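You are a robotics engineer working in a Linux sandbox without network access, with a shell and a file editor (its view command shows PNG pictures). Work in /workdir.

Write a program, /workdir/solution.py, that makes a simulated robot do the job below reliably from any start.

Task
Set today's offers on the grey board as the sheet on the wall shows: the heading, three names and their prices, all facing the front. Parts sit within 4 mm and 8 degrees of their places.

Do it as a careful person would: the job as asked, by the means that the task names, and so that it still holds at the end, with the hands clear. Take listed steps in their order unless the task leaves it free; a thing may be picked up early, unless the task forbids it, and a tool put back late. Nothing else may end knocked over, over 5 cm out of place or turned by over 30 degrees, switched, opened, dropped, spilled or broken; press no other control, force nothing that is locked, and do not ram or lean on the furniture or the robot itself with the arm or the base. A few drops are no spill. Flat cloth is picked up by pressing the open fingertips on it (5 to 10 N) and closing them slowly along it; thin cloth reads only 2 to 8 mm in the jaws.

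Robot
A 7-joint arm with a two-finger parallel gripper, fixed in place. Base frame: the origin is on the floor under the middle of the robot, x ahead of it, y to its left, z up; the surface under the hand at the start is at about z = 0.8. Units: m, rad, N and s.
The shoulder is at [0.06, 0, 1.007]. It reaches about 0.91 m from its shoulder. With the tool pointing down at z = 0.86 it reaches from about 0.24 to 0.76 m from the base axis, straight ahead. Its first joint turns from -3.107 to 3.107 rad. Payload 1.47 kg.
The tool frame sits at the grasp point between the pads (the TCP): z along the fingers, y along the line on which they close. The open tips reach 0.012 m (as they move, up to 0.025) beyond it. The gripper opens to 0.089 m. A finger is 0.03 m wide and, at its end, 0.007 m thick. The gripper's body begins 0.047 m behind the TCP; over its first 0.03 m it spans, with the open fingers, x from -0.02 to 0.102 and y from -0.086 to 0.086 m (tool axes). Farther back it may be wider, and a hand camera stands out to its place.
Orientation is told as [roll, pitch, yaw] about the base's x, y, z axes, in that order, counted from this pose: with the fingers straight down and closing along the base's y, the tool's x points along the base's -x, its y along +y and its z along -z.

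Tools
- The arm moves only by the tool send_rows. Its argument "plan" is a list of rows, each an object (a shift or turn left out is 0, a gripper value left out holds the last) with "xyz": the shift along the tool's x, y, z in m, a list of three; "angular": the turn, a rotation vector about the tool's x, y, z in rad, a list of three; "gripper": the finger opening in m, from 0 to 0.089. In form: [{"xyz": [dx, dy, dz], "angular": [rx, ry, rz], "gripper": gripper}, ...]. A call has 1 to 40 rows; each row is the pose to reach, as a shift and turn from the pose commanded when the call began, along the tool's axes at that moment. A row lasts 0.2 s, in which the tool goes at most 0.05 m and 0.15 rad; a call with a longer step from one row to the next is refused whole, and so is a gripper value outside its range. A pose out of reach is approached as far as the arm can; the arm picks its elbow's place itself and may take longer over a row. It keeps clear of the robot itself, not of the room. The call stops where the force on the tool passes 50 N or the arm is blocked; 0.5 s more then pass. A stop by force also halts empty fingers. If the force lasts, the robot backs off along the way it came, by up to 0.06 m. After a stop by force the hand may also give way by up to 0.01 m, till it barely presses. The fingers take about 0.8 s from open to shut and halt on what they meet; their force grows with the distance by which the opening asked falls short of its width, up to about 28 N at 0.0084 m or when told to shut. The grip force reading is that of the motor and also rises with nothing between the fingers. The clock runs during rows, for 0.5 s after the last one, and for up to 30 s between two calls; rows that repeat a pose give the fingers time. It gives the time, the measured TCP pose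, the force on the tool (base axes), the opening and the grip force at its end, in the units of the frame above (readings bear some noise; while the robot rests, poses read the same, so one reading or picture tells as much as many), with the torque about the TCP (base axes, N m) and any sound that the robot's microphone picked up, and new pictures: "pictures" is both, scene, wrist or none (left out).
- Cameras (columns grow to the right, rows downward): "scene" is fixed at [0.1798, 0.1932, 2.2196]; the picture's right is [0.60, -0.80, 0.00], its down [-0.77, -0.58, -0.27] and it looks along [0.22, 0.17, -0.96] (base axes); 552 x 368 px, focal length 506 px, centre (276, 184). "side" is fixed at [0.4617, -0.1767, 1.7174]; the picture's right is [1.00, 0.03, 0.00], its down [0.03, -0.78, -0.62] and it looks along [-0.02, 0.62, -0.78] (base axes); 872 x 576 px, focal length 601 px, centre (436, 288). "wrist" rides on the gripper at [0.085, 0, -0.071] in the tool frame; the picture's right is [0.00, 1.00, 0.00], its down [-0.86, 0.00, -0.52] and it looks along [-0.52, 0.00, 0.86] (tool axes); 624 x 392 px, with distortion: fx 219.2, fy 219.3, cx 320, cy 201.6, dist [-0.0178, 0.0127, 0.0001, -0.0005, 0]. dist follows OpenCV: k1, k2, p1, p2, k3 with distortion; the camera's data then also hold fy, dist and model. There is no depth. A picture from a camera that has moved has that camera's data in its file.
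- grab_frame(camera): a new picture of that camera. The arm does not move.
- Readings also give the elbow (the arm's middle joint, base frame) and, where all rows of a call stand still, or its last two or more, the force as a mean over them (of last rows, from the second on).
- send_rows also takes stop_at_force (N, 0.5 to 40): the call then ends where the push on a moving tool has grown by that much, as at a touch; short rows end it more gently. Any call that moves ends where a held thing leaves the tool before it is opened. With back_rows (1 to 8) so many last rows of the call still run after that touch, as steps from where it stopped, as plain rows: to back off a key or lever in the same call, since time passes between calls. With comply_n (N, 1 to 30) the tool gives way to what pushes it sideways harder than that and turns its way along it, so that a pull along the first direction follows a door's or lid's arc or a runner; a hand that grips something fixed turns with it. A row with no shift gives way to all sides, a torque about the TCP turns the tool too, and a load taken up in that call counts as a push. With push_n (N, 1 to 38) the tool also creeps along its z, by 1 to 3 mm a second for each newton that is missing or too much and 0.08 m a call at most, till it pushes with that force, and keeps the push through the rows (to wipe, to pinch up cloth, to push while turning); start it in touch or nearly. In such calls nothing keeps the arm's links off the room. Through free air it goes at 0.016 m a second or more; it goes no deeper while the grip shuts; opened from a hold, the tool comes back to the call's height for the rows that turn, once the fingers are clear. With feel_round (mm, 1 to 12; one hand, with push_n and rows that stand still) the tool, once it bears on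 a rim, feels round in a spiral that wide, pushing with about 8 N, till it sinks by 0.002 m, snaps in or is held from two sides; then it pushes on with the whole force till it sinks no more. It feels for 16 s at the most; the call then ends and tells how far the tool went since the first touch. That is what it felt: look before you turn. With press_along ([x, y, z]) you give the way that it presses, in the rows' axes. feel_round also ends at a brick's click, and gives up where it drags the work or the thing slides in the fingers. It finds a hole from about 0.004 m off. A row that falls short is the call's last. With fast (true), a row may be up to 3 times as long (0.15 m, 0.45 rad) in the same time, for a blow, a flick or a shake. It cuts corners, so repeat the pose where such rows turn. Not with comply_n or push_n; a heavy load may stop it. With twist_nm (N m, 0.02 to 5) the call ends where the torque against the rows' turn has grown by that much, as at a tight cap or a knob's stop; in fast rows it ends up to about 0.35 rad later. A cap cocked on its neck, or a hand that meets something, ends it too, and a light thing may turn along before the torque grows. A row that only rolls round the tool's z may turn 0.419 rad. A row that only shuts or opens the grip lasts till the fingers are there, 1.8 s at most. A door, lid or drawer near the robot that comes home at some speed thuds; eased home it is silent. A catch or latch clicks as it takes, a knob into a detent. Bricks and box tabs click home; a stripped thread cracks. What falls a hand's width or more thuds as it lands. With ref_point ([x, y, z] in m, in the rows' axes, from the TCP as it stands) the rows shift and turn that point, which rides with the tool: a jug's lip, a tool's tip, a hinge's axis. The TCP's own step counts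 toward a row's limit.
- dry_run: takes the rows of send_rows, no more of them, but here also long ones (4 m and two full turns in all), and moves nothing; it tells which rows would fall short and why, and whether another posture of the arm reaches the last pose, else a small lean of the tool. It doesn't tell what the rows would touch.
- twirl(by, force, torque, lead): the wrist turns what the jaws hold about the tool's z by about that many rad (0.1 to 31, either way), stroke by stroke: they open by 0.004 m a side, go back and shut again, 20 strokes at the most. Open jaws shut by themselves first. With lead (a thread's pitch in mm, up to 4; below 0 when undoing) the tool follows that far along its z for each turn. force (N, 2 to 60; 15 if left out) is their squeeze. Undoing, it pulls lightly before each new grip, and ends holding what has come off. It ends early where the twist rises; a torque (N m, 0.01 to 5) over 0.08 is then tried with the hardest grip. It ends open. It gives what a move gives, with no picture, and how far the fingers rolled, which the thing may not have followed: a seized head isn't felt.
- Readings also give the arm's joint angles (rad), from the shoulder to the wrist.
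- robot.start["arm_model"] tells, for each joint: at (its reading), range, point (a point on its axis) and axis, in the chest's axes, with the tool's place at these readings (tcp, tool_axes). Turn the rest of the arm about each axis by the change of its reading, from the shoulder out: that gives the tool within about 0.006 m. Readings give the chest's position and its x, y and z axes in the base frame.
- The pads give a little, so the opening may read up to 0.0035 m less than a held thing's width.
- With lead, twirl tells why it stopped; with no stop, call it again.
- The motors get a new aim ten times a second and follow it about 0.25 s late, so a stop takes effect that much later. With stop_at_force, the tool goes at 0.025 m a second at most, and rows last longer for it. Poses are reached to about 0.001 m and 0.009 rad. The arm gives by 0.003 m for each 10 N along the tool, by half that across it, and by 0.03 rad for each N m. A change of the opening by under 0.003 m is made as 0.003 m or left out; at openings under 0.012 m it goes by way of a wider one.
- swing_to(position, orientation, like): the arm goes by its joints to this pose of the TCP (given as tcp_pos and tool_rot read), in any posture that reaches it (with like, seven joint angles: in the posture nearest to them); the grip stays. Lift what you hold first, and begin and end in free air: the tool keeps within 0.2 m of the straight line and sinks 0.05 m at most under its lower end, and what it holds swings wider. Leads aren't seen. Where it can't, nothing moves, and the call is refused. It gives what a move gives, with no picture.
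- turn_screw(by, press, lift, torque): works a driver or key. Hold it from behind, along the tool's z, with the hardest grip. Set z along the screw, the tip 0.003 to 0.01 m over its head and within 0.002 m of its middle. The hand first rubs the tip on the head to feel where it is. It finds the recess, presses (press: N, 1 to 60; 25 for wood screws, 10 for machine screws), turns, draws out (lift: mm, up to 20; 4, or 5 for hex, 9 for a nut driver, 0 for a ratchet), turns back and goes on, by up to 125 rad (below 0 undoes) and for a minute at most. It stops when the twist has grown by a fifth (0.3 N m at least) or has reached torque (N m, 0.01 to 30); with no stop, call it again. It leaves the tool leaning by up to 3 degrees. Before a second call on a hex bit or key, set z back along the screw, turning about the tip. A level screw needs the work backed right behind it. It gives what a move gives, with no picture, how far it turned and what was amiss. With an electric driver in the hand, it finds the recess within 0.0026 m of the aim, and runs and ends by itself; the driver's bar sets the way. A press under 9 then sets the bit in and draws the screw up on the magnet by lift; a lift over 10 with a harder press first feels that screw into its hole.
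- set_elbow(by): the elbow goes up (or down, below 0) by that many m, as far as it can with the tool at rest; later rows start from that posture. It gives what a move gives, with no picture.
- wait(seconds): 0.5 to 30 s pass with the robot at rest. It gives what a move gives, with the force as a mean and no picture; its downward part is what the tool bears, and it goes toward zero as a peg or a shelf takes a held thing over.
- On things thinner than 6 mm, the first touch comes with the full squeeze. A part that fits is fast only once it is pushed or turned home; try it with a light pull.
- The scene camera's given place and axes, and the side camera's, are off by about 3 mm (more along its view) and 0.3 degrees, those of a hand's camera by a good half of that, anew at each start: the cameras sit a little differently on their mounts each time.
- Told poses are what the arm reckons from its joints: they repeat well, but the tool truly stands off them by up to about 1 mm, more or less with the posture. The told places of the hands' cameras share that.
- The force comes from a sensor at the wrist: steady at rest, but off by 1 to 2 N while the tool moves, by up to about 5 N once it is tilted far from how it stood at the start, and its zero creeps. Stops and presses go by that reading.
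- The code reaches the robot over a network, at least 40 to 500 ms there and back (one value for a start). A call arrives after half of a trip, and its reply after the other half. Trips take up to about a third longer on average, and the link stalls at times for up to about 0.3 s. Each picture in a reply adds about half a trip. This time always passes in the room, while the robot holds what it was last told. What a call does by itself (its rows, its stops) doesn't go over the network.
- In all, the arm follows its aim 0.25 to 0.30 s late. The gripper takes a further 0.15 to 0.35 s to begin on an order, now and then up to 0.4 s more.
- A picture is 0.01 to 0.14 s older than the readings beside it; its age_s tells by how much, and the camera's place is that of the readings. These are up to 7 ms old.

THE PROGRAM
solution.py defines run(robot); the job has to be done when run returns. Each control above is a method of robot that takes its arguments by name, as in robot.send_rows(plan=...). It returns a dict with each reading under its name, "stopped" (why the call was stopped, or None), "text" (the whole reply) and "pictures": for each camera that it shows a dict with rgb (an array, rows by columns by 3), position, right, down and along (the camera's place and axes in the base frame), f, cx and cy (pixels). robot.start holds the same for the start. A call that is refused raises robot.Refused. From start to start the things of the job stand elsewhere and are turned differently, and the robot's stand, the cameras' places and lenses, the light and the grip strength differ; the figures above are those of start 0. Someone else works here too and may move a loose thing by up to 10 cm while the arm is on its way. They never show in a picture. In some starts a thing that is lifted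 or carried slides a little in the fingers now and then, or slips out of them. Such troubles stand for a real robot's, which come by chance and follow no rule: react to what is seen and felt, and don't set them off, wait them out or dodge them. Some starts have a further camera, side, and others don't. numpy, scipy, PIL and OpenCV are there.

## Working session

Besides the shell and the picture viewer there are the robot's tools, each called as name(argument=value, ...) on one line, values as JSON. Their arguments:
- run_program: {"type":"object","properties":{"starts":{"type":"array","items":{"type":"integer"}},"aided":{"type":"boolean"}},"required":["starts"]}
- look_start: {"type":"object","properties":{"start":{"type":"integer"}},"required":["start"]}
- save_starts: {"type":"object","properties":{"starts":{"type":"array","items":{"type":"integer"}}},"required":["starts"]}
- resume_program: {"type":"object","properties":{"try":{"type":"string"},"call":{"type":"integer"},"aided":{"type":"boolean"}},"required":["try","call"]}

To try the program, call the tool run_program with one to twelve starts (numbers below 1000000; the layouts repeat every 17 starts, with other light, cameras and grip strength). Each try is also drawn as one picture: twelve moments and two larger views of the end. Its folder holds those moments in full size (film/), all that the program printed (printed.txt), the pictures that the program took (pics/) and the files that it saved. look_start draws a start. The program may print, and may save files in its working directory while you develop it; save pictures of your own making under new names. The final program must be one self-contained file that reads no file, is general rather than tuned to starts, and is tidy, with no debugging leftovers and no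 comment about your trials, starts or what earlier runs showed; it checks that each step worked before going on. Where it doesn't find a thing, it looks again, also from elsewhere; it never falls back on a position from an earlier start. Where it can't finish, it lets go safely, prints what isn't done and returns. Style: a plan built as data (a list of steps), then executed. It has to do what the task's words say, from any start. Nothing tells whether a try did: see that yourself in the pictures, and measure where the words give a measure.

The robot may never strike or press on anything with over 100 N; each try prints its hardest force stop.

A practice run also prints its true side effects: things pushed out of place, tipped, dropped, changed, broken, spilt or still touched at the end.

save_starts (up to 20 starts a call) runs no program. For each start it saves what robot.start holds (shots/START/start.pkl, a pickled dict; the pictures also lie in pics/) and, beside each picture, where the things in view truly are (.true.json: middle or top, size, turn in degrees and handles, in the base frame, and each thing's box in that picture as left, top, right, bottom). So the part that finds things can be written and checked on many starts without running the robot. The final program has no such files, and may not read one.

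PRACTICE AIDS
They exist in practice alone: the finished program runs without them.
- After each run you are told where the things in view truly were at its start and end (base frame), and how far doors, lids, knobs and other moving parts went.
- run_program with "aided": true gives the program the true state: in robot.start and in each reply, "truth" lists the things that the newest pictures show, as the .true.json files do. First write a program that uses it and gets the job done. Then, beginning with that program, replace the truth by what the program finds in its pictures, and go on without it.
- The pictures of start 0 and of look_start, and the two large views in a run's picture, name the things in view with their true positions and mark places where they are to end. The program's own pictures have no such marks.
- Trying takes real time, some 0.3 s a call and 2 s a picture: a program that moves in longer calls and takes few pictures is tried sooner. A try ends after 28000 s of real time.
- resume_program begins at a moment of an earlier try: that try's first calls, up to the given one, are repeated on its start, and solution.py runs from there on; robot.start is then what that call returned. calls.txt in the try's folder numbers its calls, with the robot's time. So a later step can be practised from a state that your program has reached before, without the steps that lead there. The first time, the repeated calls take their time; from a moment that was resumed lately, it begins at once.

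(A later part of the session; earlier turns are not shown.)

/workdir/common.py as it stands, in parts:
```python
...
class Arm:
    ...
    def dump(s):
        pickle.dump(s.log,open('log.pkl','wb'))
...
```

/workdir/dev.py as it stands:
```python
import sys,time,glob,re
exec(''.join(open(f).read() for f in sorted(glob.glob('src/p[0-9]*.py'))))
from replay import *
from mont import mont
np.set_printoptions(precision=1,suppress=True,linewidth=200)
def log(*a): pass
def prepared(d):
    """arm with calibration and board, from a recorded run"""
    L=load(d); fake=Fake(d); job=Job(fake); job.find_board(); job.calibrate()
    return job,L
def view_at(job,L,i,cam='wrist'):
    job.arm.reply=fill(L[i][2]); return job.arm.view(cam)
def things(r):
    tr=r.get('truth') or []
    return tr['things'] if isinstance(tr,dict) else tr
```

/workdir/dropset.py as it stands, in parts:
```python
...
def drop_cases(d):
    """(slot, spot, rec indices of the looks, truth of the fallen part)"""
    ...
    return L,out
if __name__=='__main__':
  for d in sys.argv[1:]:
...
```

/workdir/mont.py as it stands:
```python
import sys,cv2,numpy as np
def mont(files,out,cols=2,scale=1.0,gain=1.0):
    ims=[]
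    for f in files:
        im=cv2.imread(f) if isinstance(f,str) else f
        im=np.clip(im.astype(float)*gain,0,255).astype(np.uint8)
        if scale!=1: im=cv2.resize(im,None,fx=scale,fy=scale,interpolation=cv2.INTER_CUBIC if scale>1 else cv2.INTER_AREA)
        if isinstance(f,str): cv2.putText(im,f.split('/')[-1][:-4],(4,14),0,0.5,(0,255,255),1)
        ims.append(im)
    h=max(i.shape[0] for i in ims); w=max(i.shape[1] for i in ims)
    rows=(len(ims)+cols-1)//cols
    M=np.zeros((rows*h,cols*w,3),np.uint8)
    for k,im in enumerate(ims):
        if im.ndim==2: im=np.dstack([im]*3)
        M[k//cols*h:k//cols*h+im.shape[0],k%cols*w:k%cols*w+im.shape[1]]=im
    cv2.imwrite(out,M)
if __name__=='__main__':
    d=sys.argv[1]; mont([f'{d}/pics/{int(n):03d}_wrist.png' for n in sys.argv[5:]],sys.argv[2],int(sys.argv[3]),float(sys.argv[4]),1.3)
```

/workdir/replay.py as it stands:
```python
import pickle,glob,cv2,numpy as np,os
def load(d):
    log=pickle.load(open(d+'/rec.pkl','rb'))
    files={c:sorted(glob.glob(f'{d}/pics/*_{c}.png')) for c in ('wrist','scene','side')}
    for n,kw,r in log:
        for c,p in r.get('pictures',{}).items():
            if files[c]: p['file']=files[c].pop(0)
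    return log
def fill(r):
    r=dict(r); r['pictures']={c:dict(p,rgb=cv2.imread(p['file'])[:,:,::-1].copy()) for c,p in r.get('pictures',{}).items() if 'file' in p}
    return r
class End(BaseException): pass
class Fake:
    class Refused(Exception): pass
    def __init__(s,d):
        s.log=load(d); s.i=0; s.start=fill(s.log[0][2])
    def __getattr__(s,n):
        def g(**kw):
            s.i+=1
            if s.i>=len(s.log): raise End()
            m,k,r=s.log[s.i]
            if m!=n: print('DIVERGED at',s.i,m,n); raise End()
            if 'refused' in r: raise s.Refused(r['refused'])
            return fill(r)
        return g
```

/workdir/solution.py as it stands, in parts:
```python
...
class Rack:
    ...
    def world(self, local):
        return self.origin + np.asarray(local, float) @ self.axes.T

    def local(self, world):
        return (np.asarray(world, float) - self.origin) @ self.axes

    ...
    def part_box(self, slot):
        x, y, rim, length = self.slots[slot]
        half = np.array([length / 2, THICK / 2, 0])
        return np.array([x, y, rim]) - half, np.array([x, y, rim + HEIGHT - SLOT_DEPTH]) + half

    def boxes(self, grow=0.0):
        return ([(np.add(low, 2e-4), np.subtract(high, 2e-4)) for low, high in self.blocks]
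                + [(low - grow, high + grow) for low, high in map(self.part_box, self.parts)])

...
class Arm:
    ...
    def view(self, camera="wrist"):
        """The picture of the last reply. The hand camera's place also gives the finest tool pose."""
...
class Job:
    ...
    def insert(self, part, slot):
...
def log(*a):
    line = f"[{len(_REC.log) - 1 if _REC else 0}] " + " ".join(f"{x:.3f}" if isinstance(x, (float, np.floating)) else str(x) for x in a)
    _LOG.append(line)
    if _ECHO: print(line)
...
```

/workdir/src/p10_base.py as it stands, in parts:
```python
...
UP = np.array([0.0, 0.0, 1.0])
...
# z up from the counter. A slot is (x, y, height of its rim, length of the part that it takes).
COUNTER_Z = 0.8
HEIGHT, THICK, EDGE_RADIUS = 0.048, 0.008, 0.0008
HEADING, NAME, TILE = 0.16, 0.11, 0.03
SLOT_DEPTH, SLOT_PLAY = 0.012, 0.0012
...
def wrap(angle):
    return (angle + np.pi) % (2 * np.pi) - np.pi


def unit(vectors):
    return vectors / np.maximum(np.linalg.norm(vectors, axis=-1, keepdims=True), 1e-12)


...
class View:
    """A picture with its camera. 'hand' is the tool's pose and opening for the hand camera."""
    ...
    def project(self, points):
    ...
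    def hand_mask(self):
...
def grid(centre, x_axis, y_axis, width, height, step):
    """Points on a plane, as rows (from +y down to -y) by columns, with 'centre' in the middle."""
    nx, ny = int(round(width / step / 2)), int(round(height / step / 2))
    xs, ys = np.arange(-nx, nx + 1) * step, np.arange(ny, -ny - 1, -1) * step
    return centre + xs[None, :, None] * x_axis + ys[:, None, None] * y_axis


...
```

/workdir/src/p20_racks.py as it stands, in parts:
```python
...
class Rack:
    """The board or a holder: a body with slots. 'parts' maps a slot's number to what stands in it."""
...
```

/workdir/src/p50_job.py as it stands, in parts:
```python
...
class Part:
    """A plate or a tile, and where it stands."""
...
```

View /workdir/tmp/a.png

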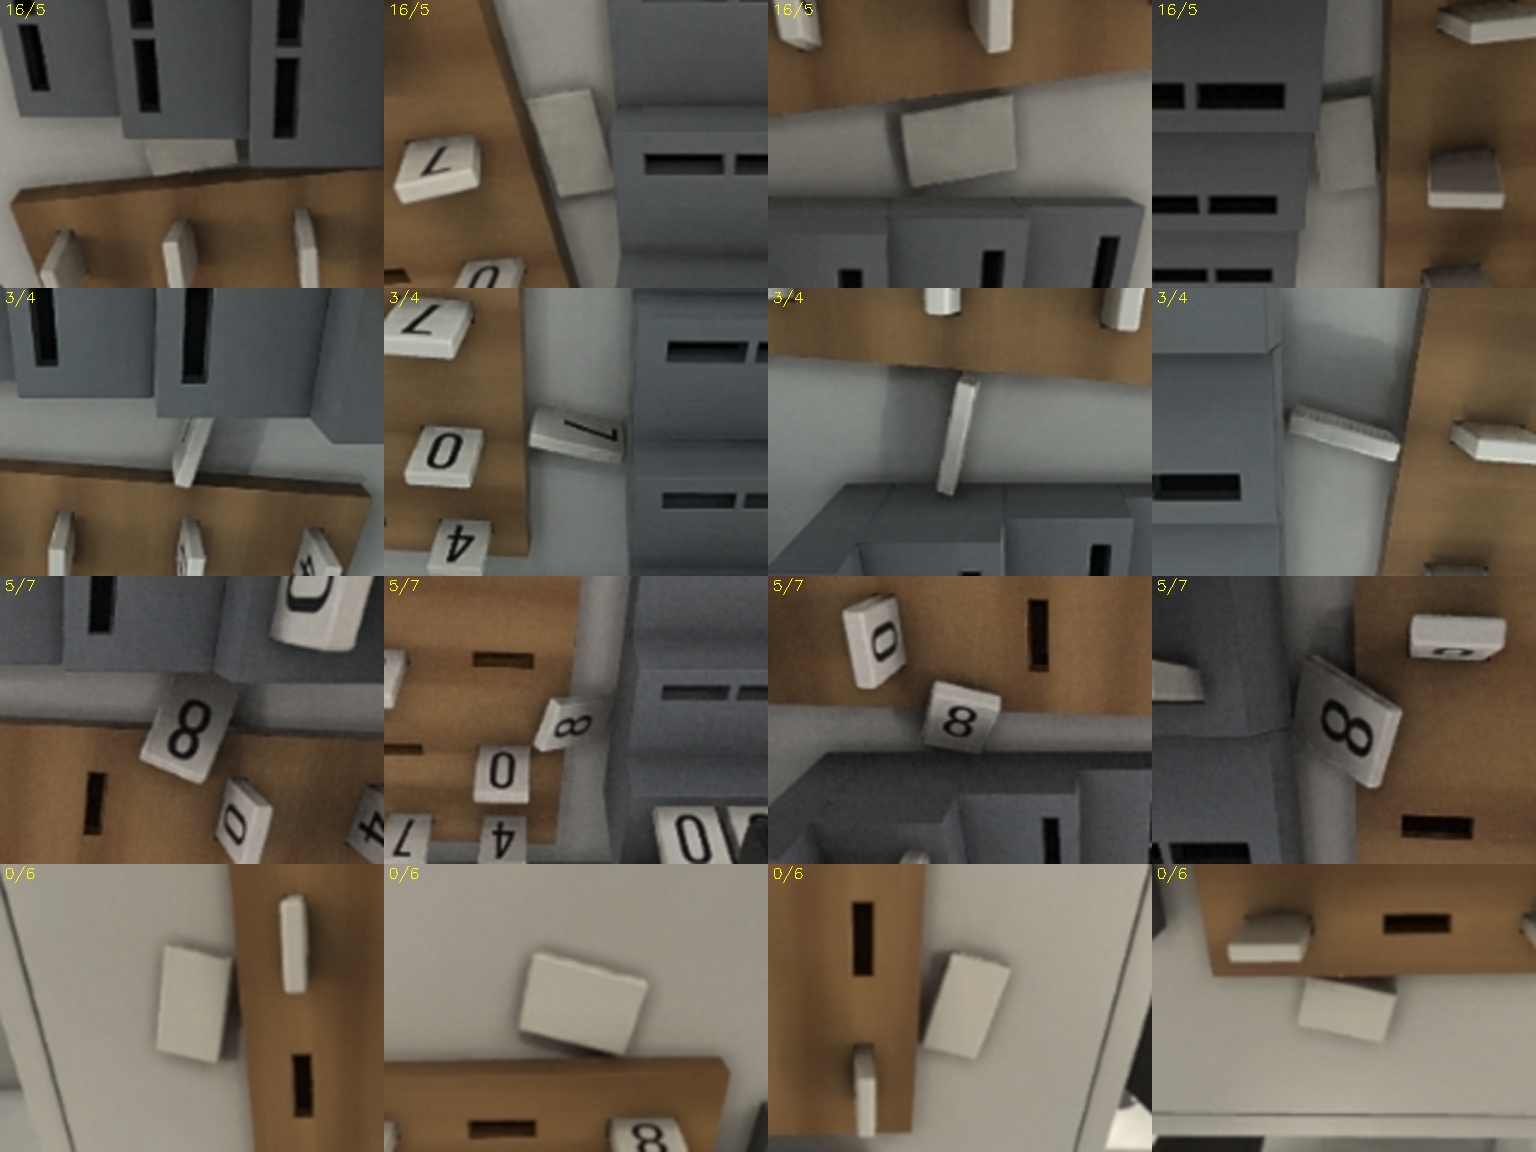

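```bash
cd /workdir && cat > src/p40_loose.py <<'E'


# ---------------------------------------------------------------- finding a part that has fallen

@dataclass
class Box:
    """A solid by its middle, its axes and its half sizes. A part's front is its -y side, its top +z."""
    centre: np.ndarray
    axes: np.ndarray
    half: np.ndarray
    kind: str = "part"

    @classmethod
    def on(cls, rack, low, high, kind):
        return cls(rack.world(np.add(low, high) / 2), rack.axes, np.subtract(high, low) / 2, kind)

    def points(self, counts=(2, 2, 2)):
        spread = np.meshgrid(*(np.linspace(-size, size, count) for size, count in zip(self.half, counts)))
        return self.centre + np.stack(spread, -1).reshape(-1, 3) @ self.axes.T


class Room:
    """All that is known to stand in the room, as boxes and as a map of heights."""
    CELL, CELLS = 0.001, 1400

    def __init__(self, board, holders, wall):
        self.board = board
        front, side = COUNTER_FRONT, COUNTER_SIDE
        self.boxes = [Box.on(board, (-side, front, -0.8), (side, wall, 0.0), "counter"),
                      Box.on(board, (-0.7, wall, -0.8), (0.7, 0.7, 1.0), "other"),
                      Box.on(board, (-0.7, -0.7, -0.8), (-side - 0.02, wall, 0.17), "other")]
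        for rack in [board] + holders:
            self.boxes += [Box.on(rack, *block, "board" if rack is board else "holder") for block in rack.blocks]
            for slot, (x, y, rim, length) in enumerate(rack.slots):
                half = np.array([length + SLOT_PLAY, THICK + SLOT_PLAY, 0.0002]) / 2
                self.boxes.append(Box.on(rack, (x, y, rim) - half, (x, y, rim) + half, "slot"))
                if slot in rack.parts:
                    self.boxes.append(Box.on(rack, *rack.part_box(slot), "part"))
        self.heights = np.zeros((self.CELLS, self.CELLS), np.float32)
        for box in sorted(self.boxes, key=lambda box: box.centre[2] + box.half[2]):
            top = box.centre[2] + box.half[2] - SLOT_DEPTH * (box.kind == "slot")
            cv2.fillConvexPoly(self.heights, cv2.convexHull(self.cells(box.points())), float(top))

    def cells(self, points):
        cells = self.board.local(points)[..., :2] / self.CELL + self.CELLS / 2
        return np.round(cells).astype(np.int32).clip(0, self.CELLS - 1)

    def grown(self, margin):
        """The room with all things wider by the margin (or narrower, below 0)."""
        room, size = copy.copy(self), 2 * int(round(abs(margin) / self.CELL)) + 1
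        room.heights = (cv2.dilate if margin > 0 else cv2.erode)(self.heights, np.ones((size, size), np.uint8))
        return room

    def clearance(self, points):
        cells = self.cells(points)
        return points[..., 2] - self.heights[cells[..., 1], cells[..., 0]]

    def draw(self, view):
        """For each pixel: how far the known room is, and the number of the box's side that shows there."""
        rows, columns = view.rgb.shape[:2]
        pixels = np.dstack(np.meshgrid(np.arange(columns), np.arange(rows))).reshape(-1, 1, 2)
        flat = cv2.undistortPoints((pixels - view.centre) / view.focal, np.eye(3), view.dist)
        rays = unit(np.insert(flat, 2, 1.0, axis=2) @ view.axes).reshape(rows, columns, 3)
        depth, label = np.full((rows, columns), 9.0), np.full((rows, columns), 3)
        for number, box in enumerate(self.boxes):
            left, top = np.floor(view.project(box.points()).min(0)).astype(int).clip(0) * (box.half.max() < 0.2)
            right, bottom = np.ceil(view.project(box.points()).max(0)).astype(int).clip(0) + 2 + 999 * (box.half.max() >= 0.2)
            window = np.s_[top:bottom, left:right]
            way, eye = rays[window] @ box.axes + 1e-12, (view.pos - box.centre) @ box.axes
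            enter, leave = (-np.sign(way) * box.half - eye) / way, ((np.sign(way) * box.half - eye) / way).min(2)
            hit = (0 < enter.max(2)) & (enter.max(2) < np.minimum(leave, depth[window]))
            depth[window][hit], label[window][hit] = enter.max(2)[hit], 3 * number + enter.argmax(2)[hit]
        return depth, label


def edge_directions(picture, low):
    """For each of twelve directions, the pixels on an edge that runs about that way."""
    smooth = cv2.GaussianBlur(picture, (0, 0), 0.9)
    dx, dy = (cv2.Sobel(smooth, cv2.CV_32F, 1 - k, k, scale=1 / 8) for k in (0, 1))
    low = max(low, 3 * np.median(np.hypot(dx, dy)))
    edges = cv2.Canny(*((1000 * slope).astype(np.int16) for slope in (dx, dy)), 1000 * low, 1600 * low, L2gradient=True)
    doubled = ((dy - 1j * dx) ** 2).sum(2)
    return [(edges > 0) & (np.abs(wrap(np.angle(doubled) - k * np.pi / 6)) < 0.6) for k in range(12)]


def distance_to(mask):
    return cv2.distanceTransform((~mask).astype(np.uint8), cv2.DIST_L2, 5)


class Clues:
    """What a view shows that the known room does not explain: edges, and patches of the part's colour."""

    def __init__(self, view, room, part):
        self.view = view
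        self.depth, label = room.draw(view)
        kinds = np.array([box.kind for box in room.boxes])[label // 3]
        blind = (kinds == "part") | (kinds == "other") | view.hand_mask() | ((kinds == "counter") & (label != 2))
        blind[[0, -1]] = blind[:, [0, -1]] = True
        self.open = distance_to(blind) > 2.5
        shades = np.random.default_rng(0).random((label.max() + 1, 3), np.float32)
        light = np.log(view.rgb + 0.08)
        self.gaps = np.array([distance_to(seen & self.open & (distance_to(known) > 2.5)) for seen, known in
                              zip(edge_directions(light, 0.008), edge_directions(shades[label], 0.01))])
        rgb = cv2.GaussianBlur(view.rgb, (0, 0), 0.8)
        colour = np.median(part.face.reshape(-1, 3), 0)
        alike = np.abs(rgb / rgb.sum(2, keepdims=True) - colour / colour.sum()).sum(2) < (0.12 if part.length == TILE else 0.2)
        if part.length == TILE:
            grey = np.median(rgb[kinds == "board"].mean(1)) if (kinds == "board").any() else 0.3
            alike &= rgb.mean(2) > np.where(kinds == "holder", 0.7, 1.35) * grey
        alike = cv2.morphologyEx((alike & self.open).astype(np.uint8), cv2.MORPH_CLOSE, np.ones((7, 7), np.uint8)) > 0
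        unsure = distance_to(kinds == "counter") < 2 if part.length == TILE else False
        self.patch = np.where(alike, np.where(unsure, 0.0, 1.0), -1.0).astype(np.float32) * self.open

    def pixels(self, points):
        """Rows and columns of the points, and which of them the view can tell about."""
        size = np.array(self.open.shape[::-1])
        columns, rows = np.moveaxis(np.round(self.view.project(points)).astype(int).clip(0, size - 1), -1, 0)
        near = np.linalg.norm(points - self.view.pos, axis=-1) < self.depth[rows, columns] + 0.003
        return rows, columns, self.open[rows, columns] & near

    def hint(self, points):
        """How much there is to be explained near each point (0.5 where the view cannot tell)."""
        rows, columns, clear = self.pixels(points)
        busy = cv2.GaussianBlur(10.0 * (self.gaps.min(0) == 0) + 2 * self.patch.clip(0), (0, 0), 10)
        return np.where(clear, np.minimum(busy[rows, columns], 1.0), 0.15)

    def support(self, centres, axes, half, slack):
        """How well boxes at these places agree with the view: the sum over points, and their number."""
        ends = np.array([(x, y, z) for y in (-1, 1) for x, z in ((0, -1), (0, 1), (-1, 0), (1, 0))])
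        along = np.abs(ends[:, ::-1]) * [1, 0, 1]
        rim = (ends[:, None] + np.linspace(-0.8, 0.8, 5)[:, None] * along[:, None]) * (half - 0.0003)
        rows, columns, clear = self.pixels(centres[:, None, None] + np.einsum("nij,ekj->neki", axes, rim))
        eye = np.einsum("nji,nj->ni", axes, self.view.pos - centres)
        clear &= (eye[:, None] * ends > half).any(2)[..., None]
        slant = np.arctan2(rows[..., -1] - rows[..., 0], columns[..., -1] - columns[..., 0])
        gaps = self.gaps[np.round(slant * 12 / np.pi).astype(int)[..., None] % 12, rows, columns]
        edges = (clear * (1 / (1 + (gaps / slack) ** 2) - 0.25)).sum((1, 2))
        inner = np.array([(x, 0, z) for x in (-0.8, -0.3, 0.3, 0.8) for z in (-0.7, 0, 0.7)]) * half
        rows, columns, seen = self.pixels(centres[:, None] + np.einsum("nij,kj->nki", axes, inner))
        return edges + 0.7 * (seen * self.patch[rows, columns]).sum(1), clear.sum((1, 2))


def find_loose(part, views, room):
    """The box of a part that lies about somewhere in the views, and how sure that is (1 is perfect)."""
    chance = np.random.default_rng(len(views))
    half = np.array([part.length, THICK, HEIGHT]) / 2
    clues, narrow = [Clues(view, room, part) for view in views], room.grown(-0.002)
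    corners = Box(np.zeros(3), np.eye(3), half).points((3, 2, 3))

    def merit(centres, axes, slack):
        body = centres[:, None] + np.einsum("nij,kj->nki", axes, corners)
        sunk = (-narrow.clearance(body).min(1) - 0.001 * slack).clip(0)
        return sum(each.support(centres, axes, half, slack)[0] for each in clues) - 500 * len(views) * sunk

    ground = grid(room.board.world([0, -0.03, 0]), *room.board.axes.T[:2], 0.84, 0.48, 0.004).reshape(-1, 3)
    ground = ground - room.clearance(ground)[:, None] * UP
    places = (ground[:, None] + np.arange(0.004, 0.045, 0.005)[:, None] * UP).reshape(-1, 3)
    places = places[np.abs(places[:, 2] - COUNTER_Z - 0.07) < 0.08]
    hints = np.exp(np.mean([np.log(each.hint(places) + 0.02) for each in clues], 0)) ** 5
    count = 30000
    centres = places[chance.choice(len(places), count, p=hints / hints.sum())] + chance.normal(0, 0.002, (count, 3))
    upright = Rotation.from_matrix(np.array([np.roll(np.eye(3), k, 0) for k in chance.integers(0, 3, count)]))
    leaning = Rotation.from_rotvec(chance.normal(0, 0.5, (count, 3)) * (chance.random((count, 1)) < 0.5))
    axes = (leaning * Rotation.from_euler("z", chance.uniform(0, np.pi, count)) * upright).as_matrix()
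    for keep, slack, rounds in ((1500, 4.0, 8), (500, 3.0, 20), (150, 2.0, 40), (40, 1.3, 60), (10, 1.0, 80)):
        merits = merit(centres, axes, slack)
        best = np.argsort(-merits)[:keep]
        centres, axes, merits = centres[best], axes[best], merits[best]
        for _ in range(rounds):
            stride = 0.001 * slack * chance.uniform(0.1, 1.0, (keep, 1))
            new_centres = centres + stride * chance.normal(size=(keep, 3))
            swing = 1.5 * stride * chance.normal(size=(keep, 3)) / np.hypot(np.roll(half, 1), np.roll(half, 2))
            new_axes = axes @ Rotation.from_rotvec(swing).as_matrix()
            new_merits = merit(new_centres, new_axes, slack)
            better = new_merits > merits
            centres[better], axes[better], merits[better] = new_centres[better], new_axes[better], new_merits[better]
    best = merits.argmax()
    return Box(centres[best], axes[best], half), merits[best]
E
python3 - <<'E'
import re
p='/workdir/src/p10_base.py'; s=open(p).read()
s=s.replace("COUNTER_Z = 0.8\n","COUNTER_Z, COUNTER_FRONT, COUNTER_SIDE = 0.8, -0.235, 0.4\n")
open(p,'w').write(s)
E
cat > mkcases.py <<'E'
# replays the recorded runs and stores, for each drop, the known room and the views
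from dropset import *
import pickle
src=open('runs/010_start0/solution.py').read()
cases=[]
for d in sys.argv[1:]:
    G={'__name__':'x'}; exec(open(d+'/solution.py').read(),G)
    L,cs=drop_cases(d); fake=Fake(d); G['_ECHO']=False
    G['log']=lambda *a:None
    jobs=[]; J=G['Job']; oi=J.__init__
    def init(s,r): oi(s,r); jobs.append(s)
    J.__init__=init
    ol=J.look_from; got={}
    def lf(s,*a,**k):
        v=ol(s,*a,**k)
        for c in cs:
            if fake.i in c[3]:
                rk=lambda r:dict(slots=r.slots,blocks=r.blocks,origin=r.origin.copy(),yaw=r.yaw,parts=dict.fromkeys(r.parts))
                p=s.wanted[c[0]]
                e=got.setdefault(c[0],dict(name=f"{d[14:]}/{c[0]}",views=[],board=rk(s.board),holders=[rk(h) for h in s.holders],wall=s.wall,length=p.length,face=p.face,truth=c[4][:1],first=c is cs[0],
                    others=[k[4][0]['centre'] for k in cs if k[4] and k[2]<c[2]]))
                e['views'].append(dict(v.__dict__))
        return v
    J.look_from=lf
    try: G['_run'](fake)
    except End: pass
    cases+=got.values(); print(d,len(got),len(cs),flush=True)
pickle.dump(cases,open('tmp/cases.pkl','wb'))
E
python3 mkcases.py runs/010_start*
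```

```text
runs/010_start0 2 2
runs/010_start1 2 2
runs/010_start10 1 1
runs/010_start13 1 1
runs/010_start16 5 5
runs/010_start2 3 3
runs/010_start3 4 4
runs/010_start4 6 6
runs/010_start5 2 2
runs/010_start6 2 2
runs/010_start8 4 4
runs/010_start9 7 7
```

```bash
cd /workdir && python3 - <<'E'
p='/workdir/src/p40_loose.py'; s=open(p).read()
s=s.replace("def __init__(self, board, holders, wall):","def __init__(self, board, holders, wall, loose=()):")
s=s.replace('''0.17), "other")]
''','''0.17), "other"), *loose]
''')
open(p,'w').write(s)
E
cat > tloc.py <<'E'
from dev import *
import pickle
def unpack(c):
    views=[]
    for d in c['views']:
        v=View.__new__(View); v.__dict__.update(d); views.append(v)
    return views,Rack(**c['board']),[Rack(**h) for h in c['holders']],Part(c['length'],c['face'],None,0)
def overlay(v,box,size=70,sc=2):
    im=np.clip(v.rgb[...,::-1]*170,0,255).astype(np.uint8); p=v.project(box.centre).astype(int).clip(0,[623,391])
    im=np.pad(im,((size,size),(size,size),(0,0)))[p[1]:p[1]+2*size,p[0]:p[0]+2*size]
    im=cv2.resize(im,None,fx=sc,fy=sc,interpolation=cv2.INTER_CUBIC)
    q=(v.project(box.points())-p+size+0.5)*sc-0.5
    for a in range(8):
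        for b in (1,2,4):
            if a&b: cv2.line(im,tuple((q[a]*16).astype(int)),tuple((q[a^b]*16).astype(int)),(0,0,255),1,cv2.LINE_AA,4)
    return im
if __name__=='__main__':
    cases=pickle.load(open('tmp/cases.pkl','rb')); ims=[]
    try: found=pickle.load(open('tmp/found.pkl','rb'))
    except Exception: found={}
    for k,c in enumerate(cases):
        if sys.argv[1:] and c['name'] not in sys.argv[1:] and c['name'].split('/')[0] not in sys.argv[1:]: continue
        views,board,holders,part=unpack(c); t=time.time()
        loose=[Box(*found[o['name']]) for o in cases[:k] if o['name'].split('/')[0]==c['name'].split('/')[0] and o['name'] in found]
        room=Room(board,holders,c['wall'],loose)
        box,m=find_loose(part,views,room)
        err=np.linalg.norm(box.centre-c['truth'][0]['centre'])*1000 if c['truth'] else -1
        print(c['name'],f"merit {m:.2f} err {err:.1f} tilt {np.degrees(np.arccos(abs(box.axes[2,2]))):.0f}/{c['truth'][0]['tilt'] if c['truth'] else None} t {time.time()-t:.1f}",flush=True)
        if err<4: found[c['name']]=(box.centre,box.axes,box.half)
        if err>2.5 or err<0 or c['name'] in sys.argv:
            for v in views:
                ims.append(overlay(v,box)); cv2.putText(ims[-1],c['name'],(4,14),0,0.5,(0,255,255),1)
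    pickle.dump(found,open('tmp/found.pkl','wb'))
    if ims: mont(ims[:24],'tmp/a.png',4)
E
python3 tloc.py 0 1 10 13 16 2
```

```text
0/6 merit 59.13 err 0.9 tilt 88/90 t 4.7
0/9 merit 77.79 err 1.5 tilt 1/0 t 4.6
1/8 merit 81.59 err 1.9 tilt 89/90 t 4.6
1/11 merit 64.77 err 1.3 tilt 74/72 t 4.9
10/7 merit 63.63 err 1.6 tilt 87/90 t 4.8
13/10 merit 60.90 err 1.8 tilt 65/63 t 4.6
16/4 merit 52.23 err 1.3 tilt 15/16 t 4.6
16/5 merit 33.40 err 170.0 tilt 72/90 t 4.6
16/6 merit 75.38 err 1.0 tilt 88/90 t 4.3
16/9 merit 47.55 err 118.1 tilt 3/90 t 4.2
16/10 merit 52.12 err 868.6 tilt 3/90 t 4.2
2/3 merit 76.22 err 1.3 tilt 88/90 t 4.4
2/4 merit 75.00 err 1.8 tilt 83/90 t 4.3
2/8 merit 47.03 err 2.1 tilt 64/63 t 4.4
```

```bash
cd /workdir && python3 tloc.py 3 4 5 6 8 9
```

```text
3/4 merit 41.04 err 0.9 tilt 89/90 t 4.6
3/6 merit 89.94 err 0.8 tilt 88/90 t 4.3
3/8 merit 86.98 err 1.8 tilt 1/0 t 4.3
3/10 merit 52.29 err -1.0 tilt 4/None t 4.4
4/0 merit 44.07 err 1.6 tilt 3/4 t 4.4
4/2 merit 66.88 err 1.8 tilt 1/0 t 4.2
4/5 merit 33.50 err 1.4 tilt 4/0 t 4.1
4/9 merit 37.38 err 1.4 tilt 89/90 t 4.2
4/10 merit 24.94 err 0.8 tilt 89/90 t 1.3
4/11 merit 73.23 err 1.6 tilt 90/90 t 4.3
5/7 merit 35.18 err 9.9 tilt 34/55 t 4.3
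5/9 merit 81.65 err 0.7 tilt 1/0 t 4.5
6/0 merit 38.96 err 1.6 tilt 1/0 t 4.8
6/4 merit 35.02 err 2.4 tilt 17/20 t 4.9
8/2 merit 50.84 err 2.8 tilt 16/18 t 4.9
8/5 merit 79.69 err 1.8 tilt 90/90 t 4.8
8/6 merit 58.39 err 2.8 tilt 1/0 t 4.6
8/8 merit 68.70 err 2.6 tilt 90/90 t 4.7
9/0 merit 55.16 err -1.0 tilt 8/None t 4.6
9/3 merit 60.91 err 3.4 tilt 3/4 t 4.6
9/4 merit 72.30 err 1.4 tilt 89/90 t 4.5
9/6 merit 60.99 err 1.7 tilt 88/90 t 4.5
9/7 merit 63.80 err 95.7 tilt 87/90 t 4.3
9/9 merit 90.06 err 1.9 tilt 89/90 t 4.4
9/10 merit 65.47 err 2.0 tilt 88/90 t 4.3
```

View /workdir/tmp/a.png

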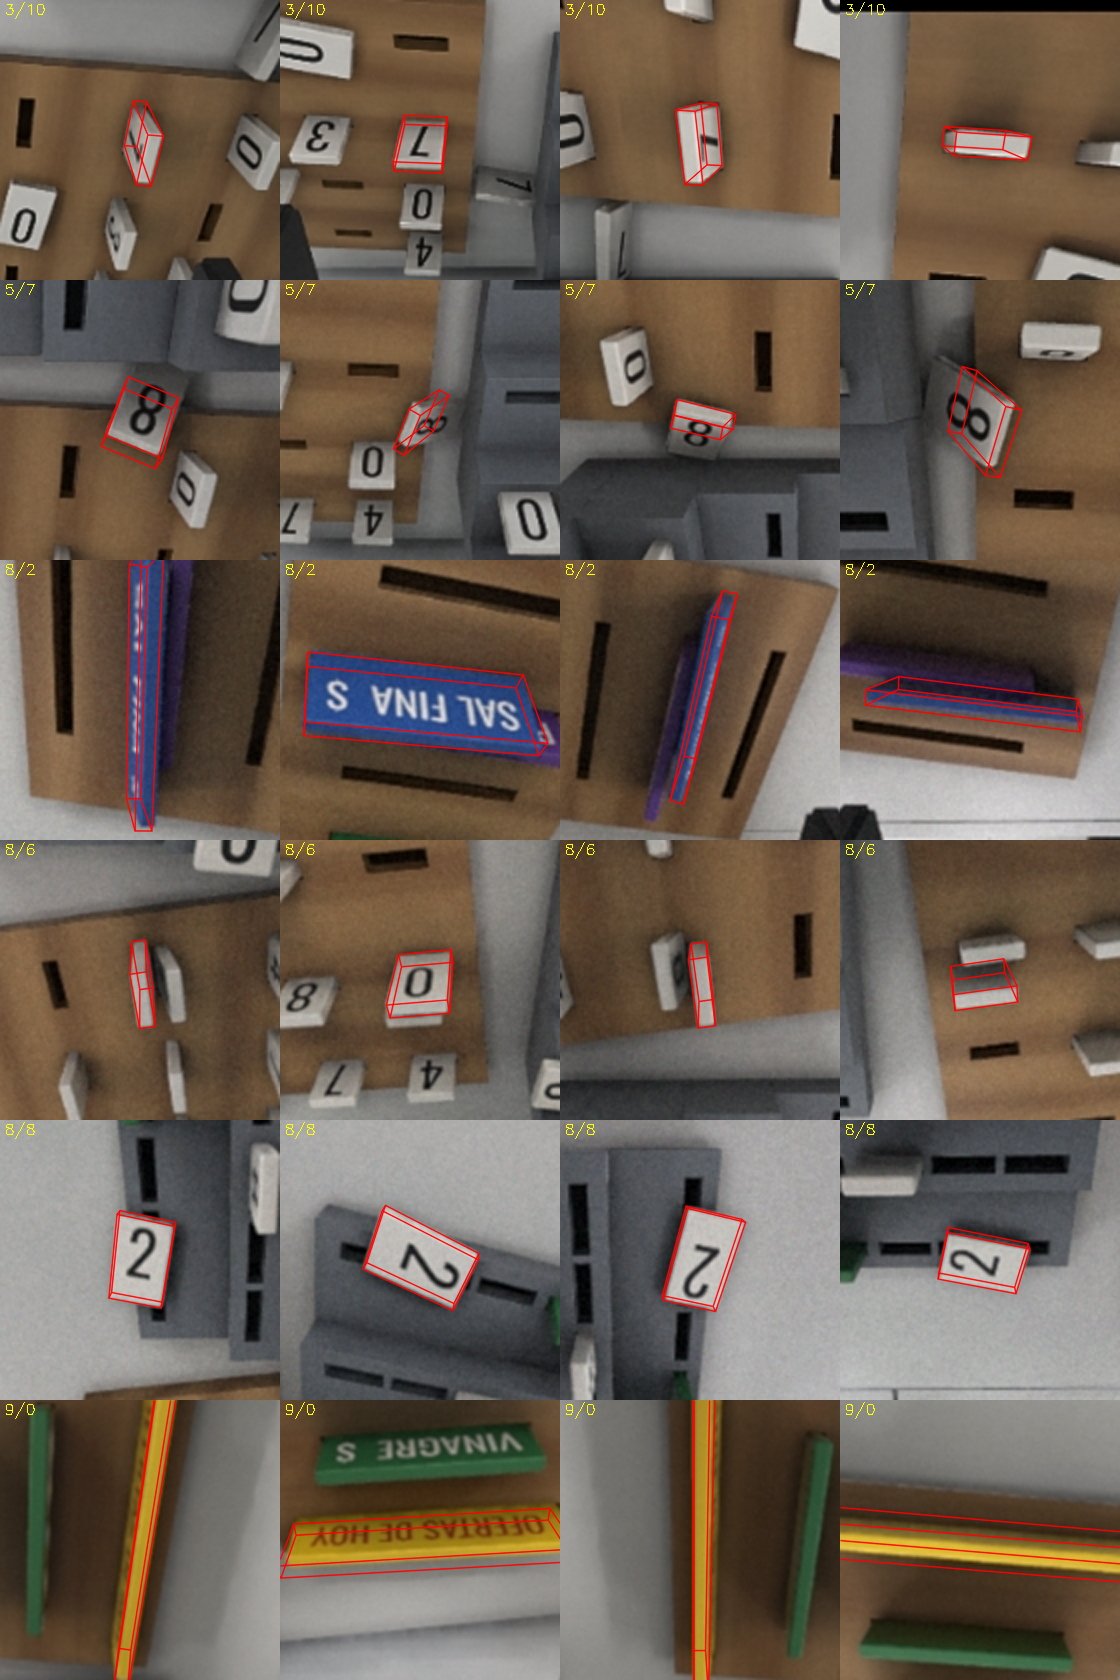

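```bash
cd /workdir && cat > tclue.py <<'E'
from tloc import *
cases={c['name']:c for c in pickle.load(open('tmp/cases.pkl','rb'))}; ims=[]
for n in sys.argv[1:]:
    c=cases[n]; views,board,holders,part=unpack(c); room=Room(board,holders,c['wall'])
    for v in views:
        cl=Clues(v,room,part)
        im=np.clip(v.rgb[...,::-1]*170,0,255).astype(np.uint8)
        im[~cl.open]=im[~cl.open]//2+np.array([60,0,0],np.uint8); im[cl.patch>0]=im[cl.patch>0]//2+np.array([0,120,0],np.uint8); im[cl.gaps.min(0)==0]=(0,0,255)
        p=v.project(np.array(c['truth'][0]['centre'])).astype(int).clip(0,[623,391]); s=95
        ims.append(cv2.resize(np.pad(im,((s,s),(s,s),(0,0)))[p[1]:p[1]+2*s,p[0]:p[0]+2*s],None,fx=2,fy=2,interpolation=cv2.INTER_NEAREST))
mont(ims,'tmp/a.png',4)
E
python3 tclue.py 16/5 5/7 4/9
```

```text
(no output)
```

View /workdir/tmp/a.png

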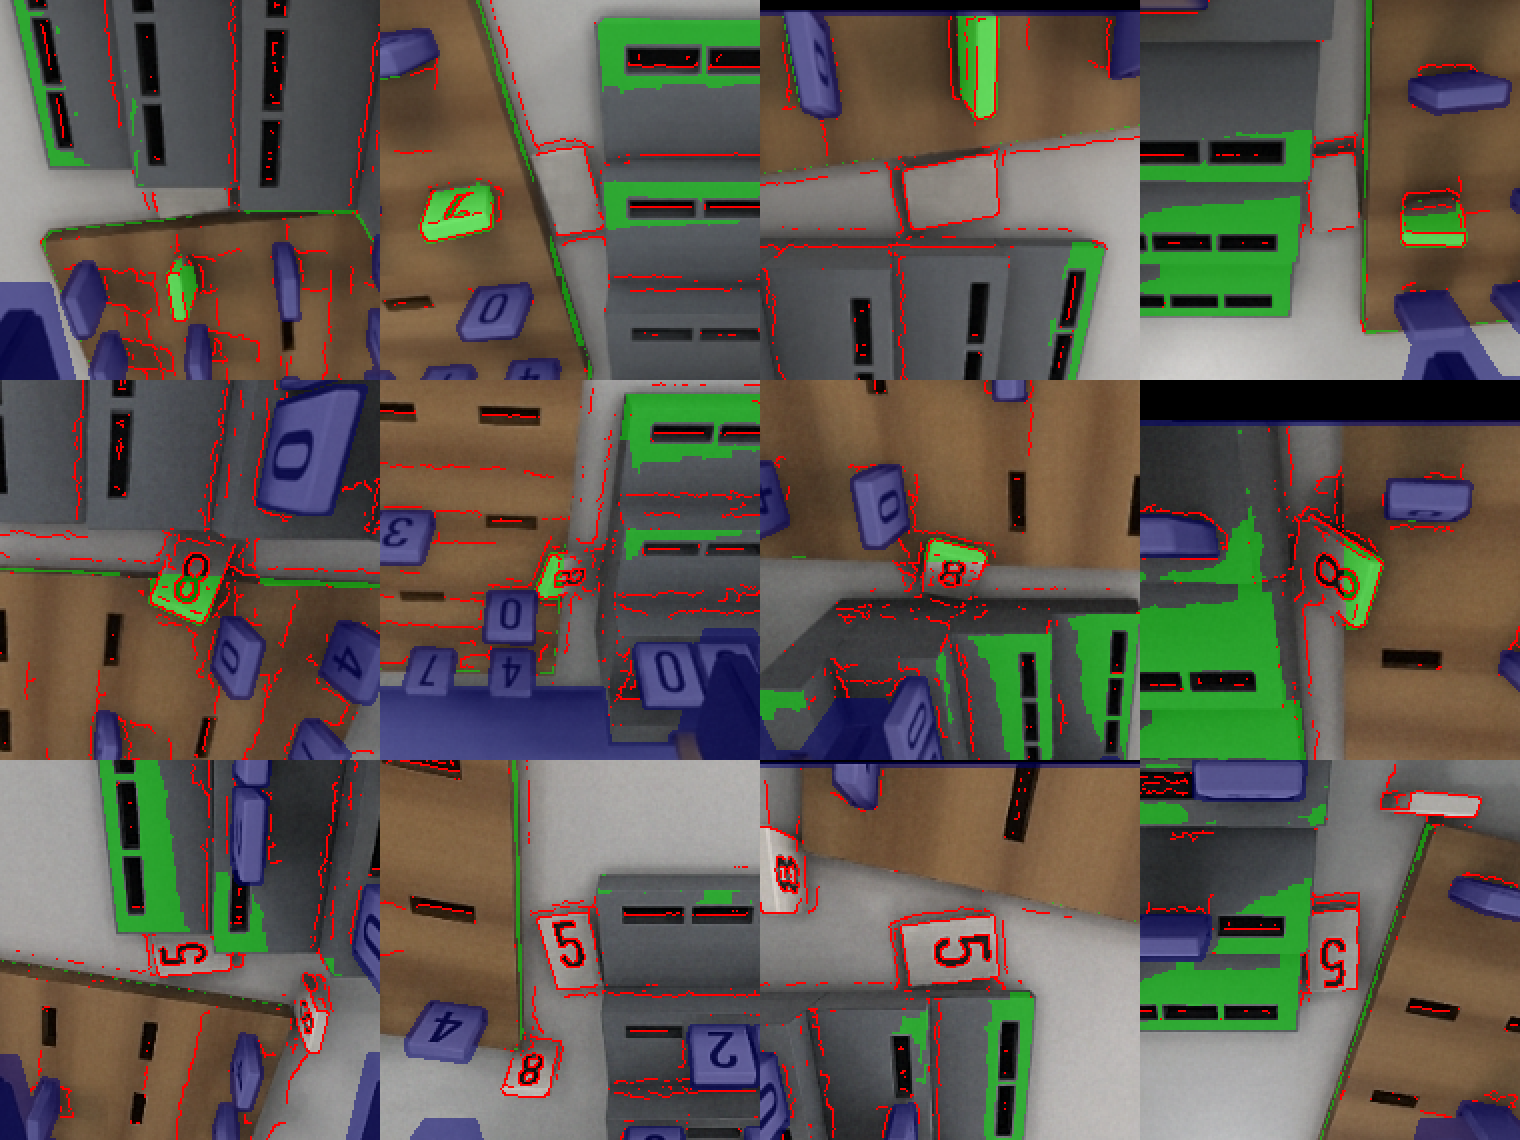

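```bash
cd /workdir && python3 - <<'E'
p='/workdir/src/p40_loose.py'; s=open(p).read()
a=s.index("def edge_directions"); s=s[:a]+'''def edge_directions(picture):
    """For each of twelve directions, the pixels on a sharp edge that runs about that way."""
    smooth = cv2.GaussianBlur(picture, (0, 0), 0.9)
    dx, dy = (cv2.Sobel(smooth, cv2.CV_32F, 1 - k, k, scale=125) for k in (0, 1))
    steepness = np.hypot(dx, dy).max(2)
    least = max(6.0, 2 * np.median(steepness))
    edges = cv2.Canny(dx.astype(np.int16), dy.astype(np.int16), least, 1.6 * least, L2gradient=True) > 0
    edges &= cv2.morphologyEx(steepness, cv2.MORPH_TOPHAT, np.ones((5, 5), np.uint8)) > 0.7 * least
    doubled = np.angle(((dy - 1j * dx) ** 2).sum(2))
    return [edges & (np.abs(wrap(doubled - k * np.pi / 6)) < 0.6) for k in range(12)]


def distance_to(mask):
    return cv2.distanceTransform((~mask).astype(np.uint8), cv2.DIST_L2, 5)


class Clues:
    """What a view shows that the known room does not explain: edges, and patches of the part's colour."""

    def __init__(self, view, room, part):
        self.view = view
        self.depth, label = room.draw(view)
        kinds = np.array([box.kind for box in room.boxes])[label // 3]
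        blind = (kinds == "part") | (kinds == "other") | view.hand_mask() | ((kinds == "counter") & (label != 2))
        blind[[0, -1]] = blind[:, [0, -1]] = True
        self.open = distance_to(blind) > 2.5
        shades = np.random.default_rng(0).random((label.max() + 1, 3), np.float32)
        seen, known = edge_directions(np.log(view.rgb + 0.08)), edge_directions(shades[label])
        fresh = self.open & (distance_to(kinds == "slot") > 0)
        self.any_gaps = np.array([distance_to(edges) for edges in seen])
        self.gaps = np.array([distance_to(edges & fresh & (distance_to(old) > 2.5)) for edges, old in zip(seen, known)])
        self.patch = self.colour_patch(part, kinds, label % 3 == 2) * self.open

    def colour_patch(self, part, kinds, level):
        """1 where the part's colour shows, -1 where another does, and between where the view cannot tell."""
        rgb = cv2.GaussianBlur(self.view.rgb, (0, 0), 0.8)
        colour = np.median(part.face.reshape(-1, 3), 0)
        hue_gap = np.abs(rgb / rgb.sum(2, keepdims=True) - colour / colour.sum()).sum(2)
        if part.length > TILE:
            alike = cv2.morphologyEx((hue_gap < 0.2).astype(np.uint8), cv2.MORPH_CLOSE, np.ones((7, 7), np.uint8))
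            return 2.0 * alike - 1
        light, treads = rgb.mean(2), level & (kinds == "board")
        grey = np.percentile(light[treads], 80) if treads.any() else 0.5
        sure = (light > 1.35 * grey) | ((distance_to(kinds != "holder") > 2) & (light > 0.5 * grey))
        sure &= distance_to(kinds == "counter") > 2
        return np.where(hue_gap > 0.16, -1.0, np.where(sure, 1.0, -0.3 * (kinds != "counter")))

    def pixels(self, points):
        """Rows and columns of the points, and which of them the view can tell about."""
        size = np.array(self.open.shape[::-1])
        columns, rows = np.moveaxis(np.round(self.view.project(points)).astype(int).clip(0, size - 1), -1, 0)
        near = np.linalg.norm(points - self.view.pos, axis=-1) < self.depth[rows, columns] + 0.003
        return rows, columns, self.open[rows, columns] & near

    def hint(self, points):
        """How much there is to be explained near each point."""
        rows, columns, clear = self.pixels(points)
        busy = cv2.GaussianBlur(10.0 * (self.gaps.min(0) == 0) + 2 * self.patch.clip(0), (0, 0), 10)
        return np.where(clear, np.minimum(busy[rows, columns], 1.0), 0.2)

    def support(self, centres, axes, half, slack):
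        """How well boxes at these places agree with the view: the sum over points, and their number."""
        ends = np.array([(x, y, z) for y in (-1, 1) for x, z in ((0, -1), (0, 1), (-1, 0), (1, 0))])
        along = np.abs(ends[:, ::-1]) * [1, 0, 1]
        rim = (ends[:, None] + np.linspace(-0.8, 0.8, 5)[:, None] * along[:, None]) * (half - 0.0003)
        rows, columns, clear = self.pixels(centres[:, None, None] + np.einsum("nij,ekj->neki", axes, rim))
        eye = np.einsum("nji,nj->ni", axes, self.view.pos - centres)
        clear &= (eye[:, None] * ends > half).any(2)[..., None]
        slant = np.arctan2(rows[..., -1] - rows[..., 0], columns[..., -1] - columns[..., 0])
        at = np.round(slant * 12 / np.pi).astype(int)[..., None] % 12, rows, columns
        on_edge = sum(0.5 / (1 + (gaps[at] / slack) ** 2) for gaps in (self.gaps, self.any_gaps))
        inner = np.array([(x, 0, z) for x in (-0.8, -0.3, 0.3, 0.8) for z in (-0.7, 0, 0.7)]) * half
        rows, columns, seen = self.pixels(centres[:, None] + np.einsum("nij,kj->nki", axes, inner))
        return ((clear * (on_edge - 0.35)).sum((1, 2)) + 0.5 * (seen * self.patch[rows, columns]).sum(1),
                clear.sum((1, 2)))


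def find_loose(part, views, room):
    """The box of a part that lies about somewhere in the views, and how sure that is (1 is perfect)."""
    chance = np.random.default_rng(len(views))
    half = np.array([part.length, THICK, HEIGHT]) / 2
    clues, narrow, wide = [Clues(view, room, part) for view in views], room.grown(-0.001), room.grown(0.002)
    corners = Box(np.zeros(3), np.eye(3), half).points((5, 2, 5))

    def merit(centres, axes, slack):
        body = centres[:, None] + np.einsum("nij,kj->nki", axes, corners)
        sunk = np.minimum(-narrow.clearance(body).min(1), 0.012 / slack ** 2)
        afloat = np.minimum(wide.clearance(body).min(1), 0.012)
        unreal = (np.maximum(sunk, afloat) - 0.0012 * slack).clip(0)
        return sum(each.support(centres, axes, half, slack)[0] for each in clues) - 500 * len(views) * unreal

    ground = grid(room.board.world([0, -0.03, 0]), *room.board.axes.T[:2], 0.84, 0.48, 0.004).reshape(-1, 3)
    ground = ground - room.clearance(ground)[:, None] * UP
    places = (ground[:, None] + np.arange(0.004, 0.045, 0.005)[:, None] * UP).reshape(-1, 3)
    places = places[np.abs(places[:, 2] - COUNTER_Z - 0.07) < 0.08]
    hints = np.exp(np.mean([np.log(each.hint(places) + 0.02) for each in clues], 0)) ** 5
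    count = 40000
    centres = places[chance.choice(len(places), count, p=hints / hints.sum())] + chance.normal(0, 0.002, (count, 3))
    upright = Rotation.from_matrix(np.array([np.roll(np.eye(3), k, 0) for k in chance.integers(0, 3, count)]))
    leaning = Rotation.from_rotvec(chance.normal(0, 0.5, (count, 3)) * (chance.random((count, 1)) < 0.5))
    axes = (leaning * Rotation.from_euler("z", chance.uniform(0, np.pi, count)) * upright).as_matrix()
    for k, slot in enumerate(box for box in room.boxes if box.kind == "slot"):
        centres[k], axes[k] = slot.centre + (HEIGHT / 2 - SLOT_DEPTH) * UP, slot.axes
    for keep, slack, rounds in ((2500, 4.0, 10), (800, 3.0, 20), (250, 2.0, 40), (60, 1.3, 80), (15, 1.0, 120)):
        merits = merit(centres, axes, slack)
        best = np.argsort(-merits)[:keep]
        centres, axes, merits = centres[best], axes[best], merits[best]
        for _ in range(rounds):
            stride = 0.001 * slack * chance.uniform(0.1, 1.0, (keep, 1))
            new_centres = centres + stride * chance.normal(size=(keep, 3))
            swing = 1.5 * stride * chance.normal(size=(keep, 3)) / np.hypot(np.roll(half, 1), np.roll(half, 2))
            new_axes = axes @ Rotation.from_rotvec(swing).as_matrix()
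            new_merits = merit(new_centres, new_axes, slack)
            better = new_merits > merits
            centres[better], axes[better], merits[better] = new_centres[better], new_axes[better], new_merits[better]
    best = merits.argmax()
    points = sum(each.support(centres, axes, half, 1.0)[1][best] for each in clues)
    return Box(centres[best], axes[best], half), merits[best] / (0.65 * points + 15)
'''
open(p,'w').write(s)
E
(python3 tloc.py 0 1 10 13 16 2 3 > tmp/o1.txt &  python3 tloc.py 4 5 6 8 9 > tmp/o2.txt; wait); cat tmp/o1.txt tmp/o2.txt | paste - -
```

```text
0/6 merit 0.54 err 1.4 tilt 90/90 t 8.3	0/9 merit 0.70 err 1.2 tilt 2/0 t 7.9
1/8 merit 0.68 err 1.7 tilt 89/90 t 8.4	1/11 merit 0.57 err 1.3 tilt 73/72 t 8.4
10/7 merit 0.79 err 0.9 tilt 89/90 t 8.3	13/10 merit 0.54 err 1.9 tilt 65/63 t 7.8
16/4 merit 0.56 err 1.7 tilt 16/16 t 7.9	16/5 merit 0.35 err 2.0 tilt 87/90 t 8.0
16/6 merit 0.59 err 1.0 tilt 89/90 t 7.3	16/9 merit 0.44 err 77.5 tilt 90/90 t 7.1
16/10 merit 0.60 err 868.5 tilt 2/90 t 7.5	2/3 merit 0.75 err 0.9 tilt 88/90 t 7.3
2/4 merit 0.64 err 0.8 tilt 83/90 t 7.3	2/8 merit 0.41 err 1.5 tilt 63/63 t 7.3
3/4 merit 0.45 err 1.2 tilt 89/90 t 7.1	3/6 merit 0.74 err 0.8 tilt 89/90 t 6.5
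3/8 merit 0.71 err 1.7 tilt 1/0 t 6.5	3/10 merit 0.57 err -1.0 tilt 0/None t 6.6
4/0 merit 0.61 err 0.8 tilt 5/4 t 8.6	4/2 merit 0.68 err 2.4 tilt 0/0 t 7.6
4/5 merit 0.28 err 1.8 tilt 1/0 t 7.9	4/9 merit 0.43 err 2.0 tilt 90/90 t 7.9
4/10 merit 0.59 err 2.2 tilt 88/90 t 2.8	4/11 merit 0.50 err 1.4 tilt 89/90 t 7.9
5/7 merit 0.29 err 2.4 tilt 62/55 t 7.8	5/9 merit 0.79 err 0.3 tilt 1/0 t 7.8
6/0 merit 0.51 err 1.3 tilt 2/0 t 8.2	6/4 merit 0.42 err 0.2 tilt 19/20 t 8.2
8/2 merit 0.55 err 3.2 tilt 16/18 t 8.9	8/5 merit 0.56 err 1.7 tilt 90/90 t 8.0
8/6 merit 0.62 err 2.7 tilt 1/0 t 7.5	8/8 merit 0.54 err 2.6 tilt 89/90 t 7.1
9/0 merit 0.57 err -1.0 tilt 2/None t 7.1	9/3 merit 0.53 err 3.6 tilt 4/4 t 6.9
9/4 merit 0.66 err 1.7 tilt 89/90 t 6.9	9/6 merit 0.46 err 1.7 tilt 90/90 t 7.3
9/7 merit 0.60 err 95.8 tilt 89/90 t 6.6	9/9 merit 0.77 err 2.0 tilt 88/90 t 6.6
9/10 merit 0.50 err 1.6 tilt 89/90 t 6.7	
```

```bash
cd /workdir && cat > tnull.py <<'E'
from tloc import *
cases=pickle.load(open('tmp/cases.pkl','rb'))
for c in cases[int(sys.argv[1])::2]:
    if not c['first']: continue
    views,board,holders,part=unpack(c)
    box,m=find_loose(part,views,Room(board,holders,c['wall']))
    e=(box.centre-c['truth'][0]['centre'])@board.axes*1000 if c['truth'] else None
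    b2,m2=find_loose(part,views,Room(board,holders,c['wall'],[Box(box.centre,box.axes,box.half+0.001)]))
    print(c['name'],f'{m:.2f} null {m2:.2f}',board.local(b2.centre)*1000,'err',e,'board z',(board.origin[2]-0.8)*1000,flush=True)
E
(python3 tnull.py 0 > tmp/o1.txt &  python3 tnull.py 1 > tmp/o2.txt; wait); cat tmp/o1.txt tmp/o2.txt
```

```text
0/6 0.54 null 0.38 [-150.7 -206.2   17.5] err [-0.2 -0.1 -1.4] board z -1.0392112071396786
1/8 0.68 null 0.53 [-299.2   -9.3   29.9] err [-1.5 -0.8 -0.3] board z -0.638680953578441
10/7 0.79 null 0.33 [-186.4 -202.    22.8] err [0.1 0.3 0.8] board z 1.7077599526563736
16/4 0.56 null 0.33 [ 249.1 -195.4   25.8] err [-1.1 -0.5  1.2] board z 0.21711391102519073
3/4 0.45 null 0.45 [ 246.4 -202.2   22.7] err [-0.7  1.  -0.1] board z 0.16806939918834196
4/0 0.61 null 0.17 [  38.9 -200.9   35.5] err [-0.2  0.  -0.8] board z -1.529324048809011
5/7 0.29 null 0.42 [-274.4 -205.7   15. ] err [ 2.3 -0.1 -0.9] board z -0.24173953539197157
6/0 0.51 null 0.16 [  18.2 -207.3   30.8] err [-0.3 -0.7 -1.1] board z -0.25195957652368595
8/2 0.55 null 0.18 [277.5 -98.5  79.5] err [ 0.5 -2.   2.5] board z 0.04056940416752308
9/0 0.57 null 0.16 [  95.2 -224.    25.6] err None board z -0.723267572102837
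13/10 0.54 null 0.38 [-200.4 -207.7   15.7] err [1.5 0.1 1.2] board z 0.1912528553437154
2/3 0.75 null 0.20 [ 266.4 -203.8   27.1] err [-0.9  0.2  0. ] board z 0.3495988763559943
```

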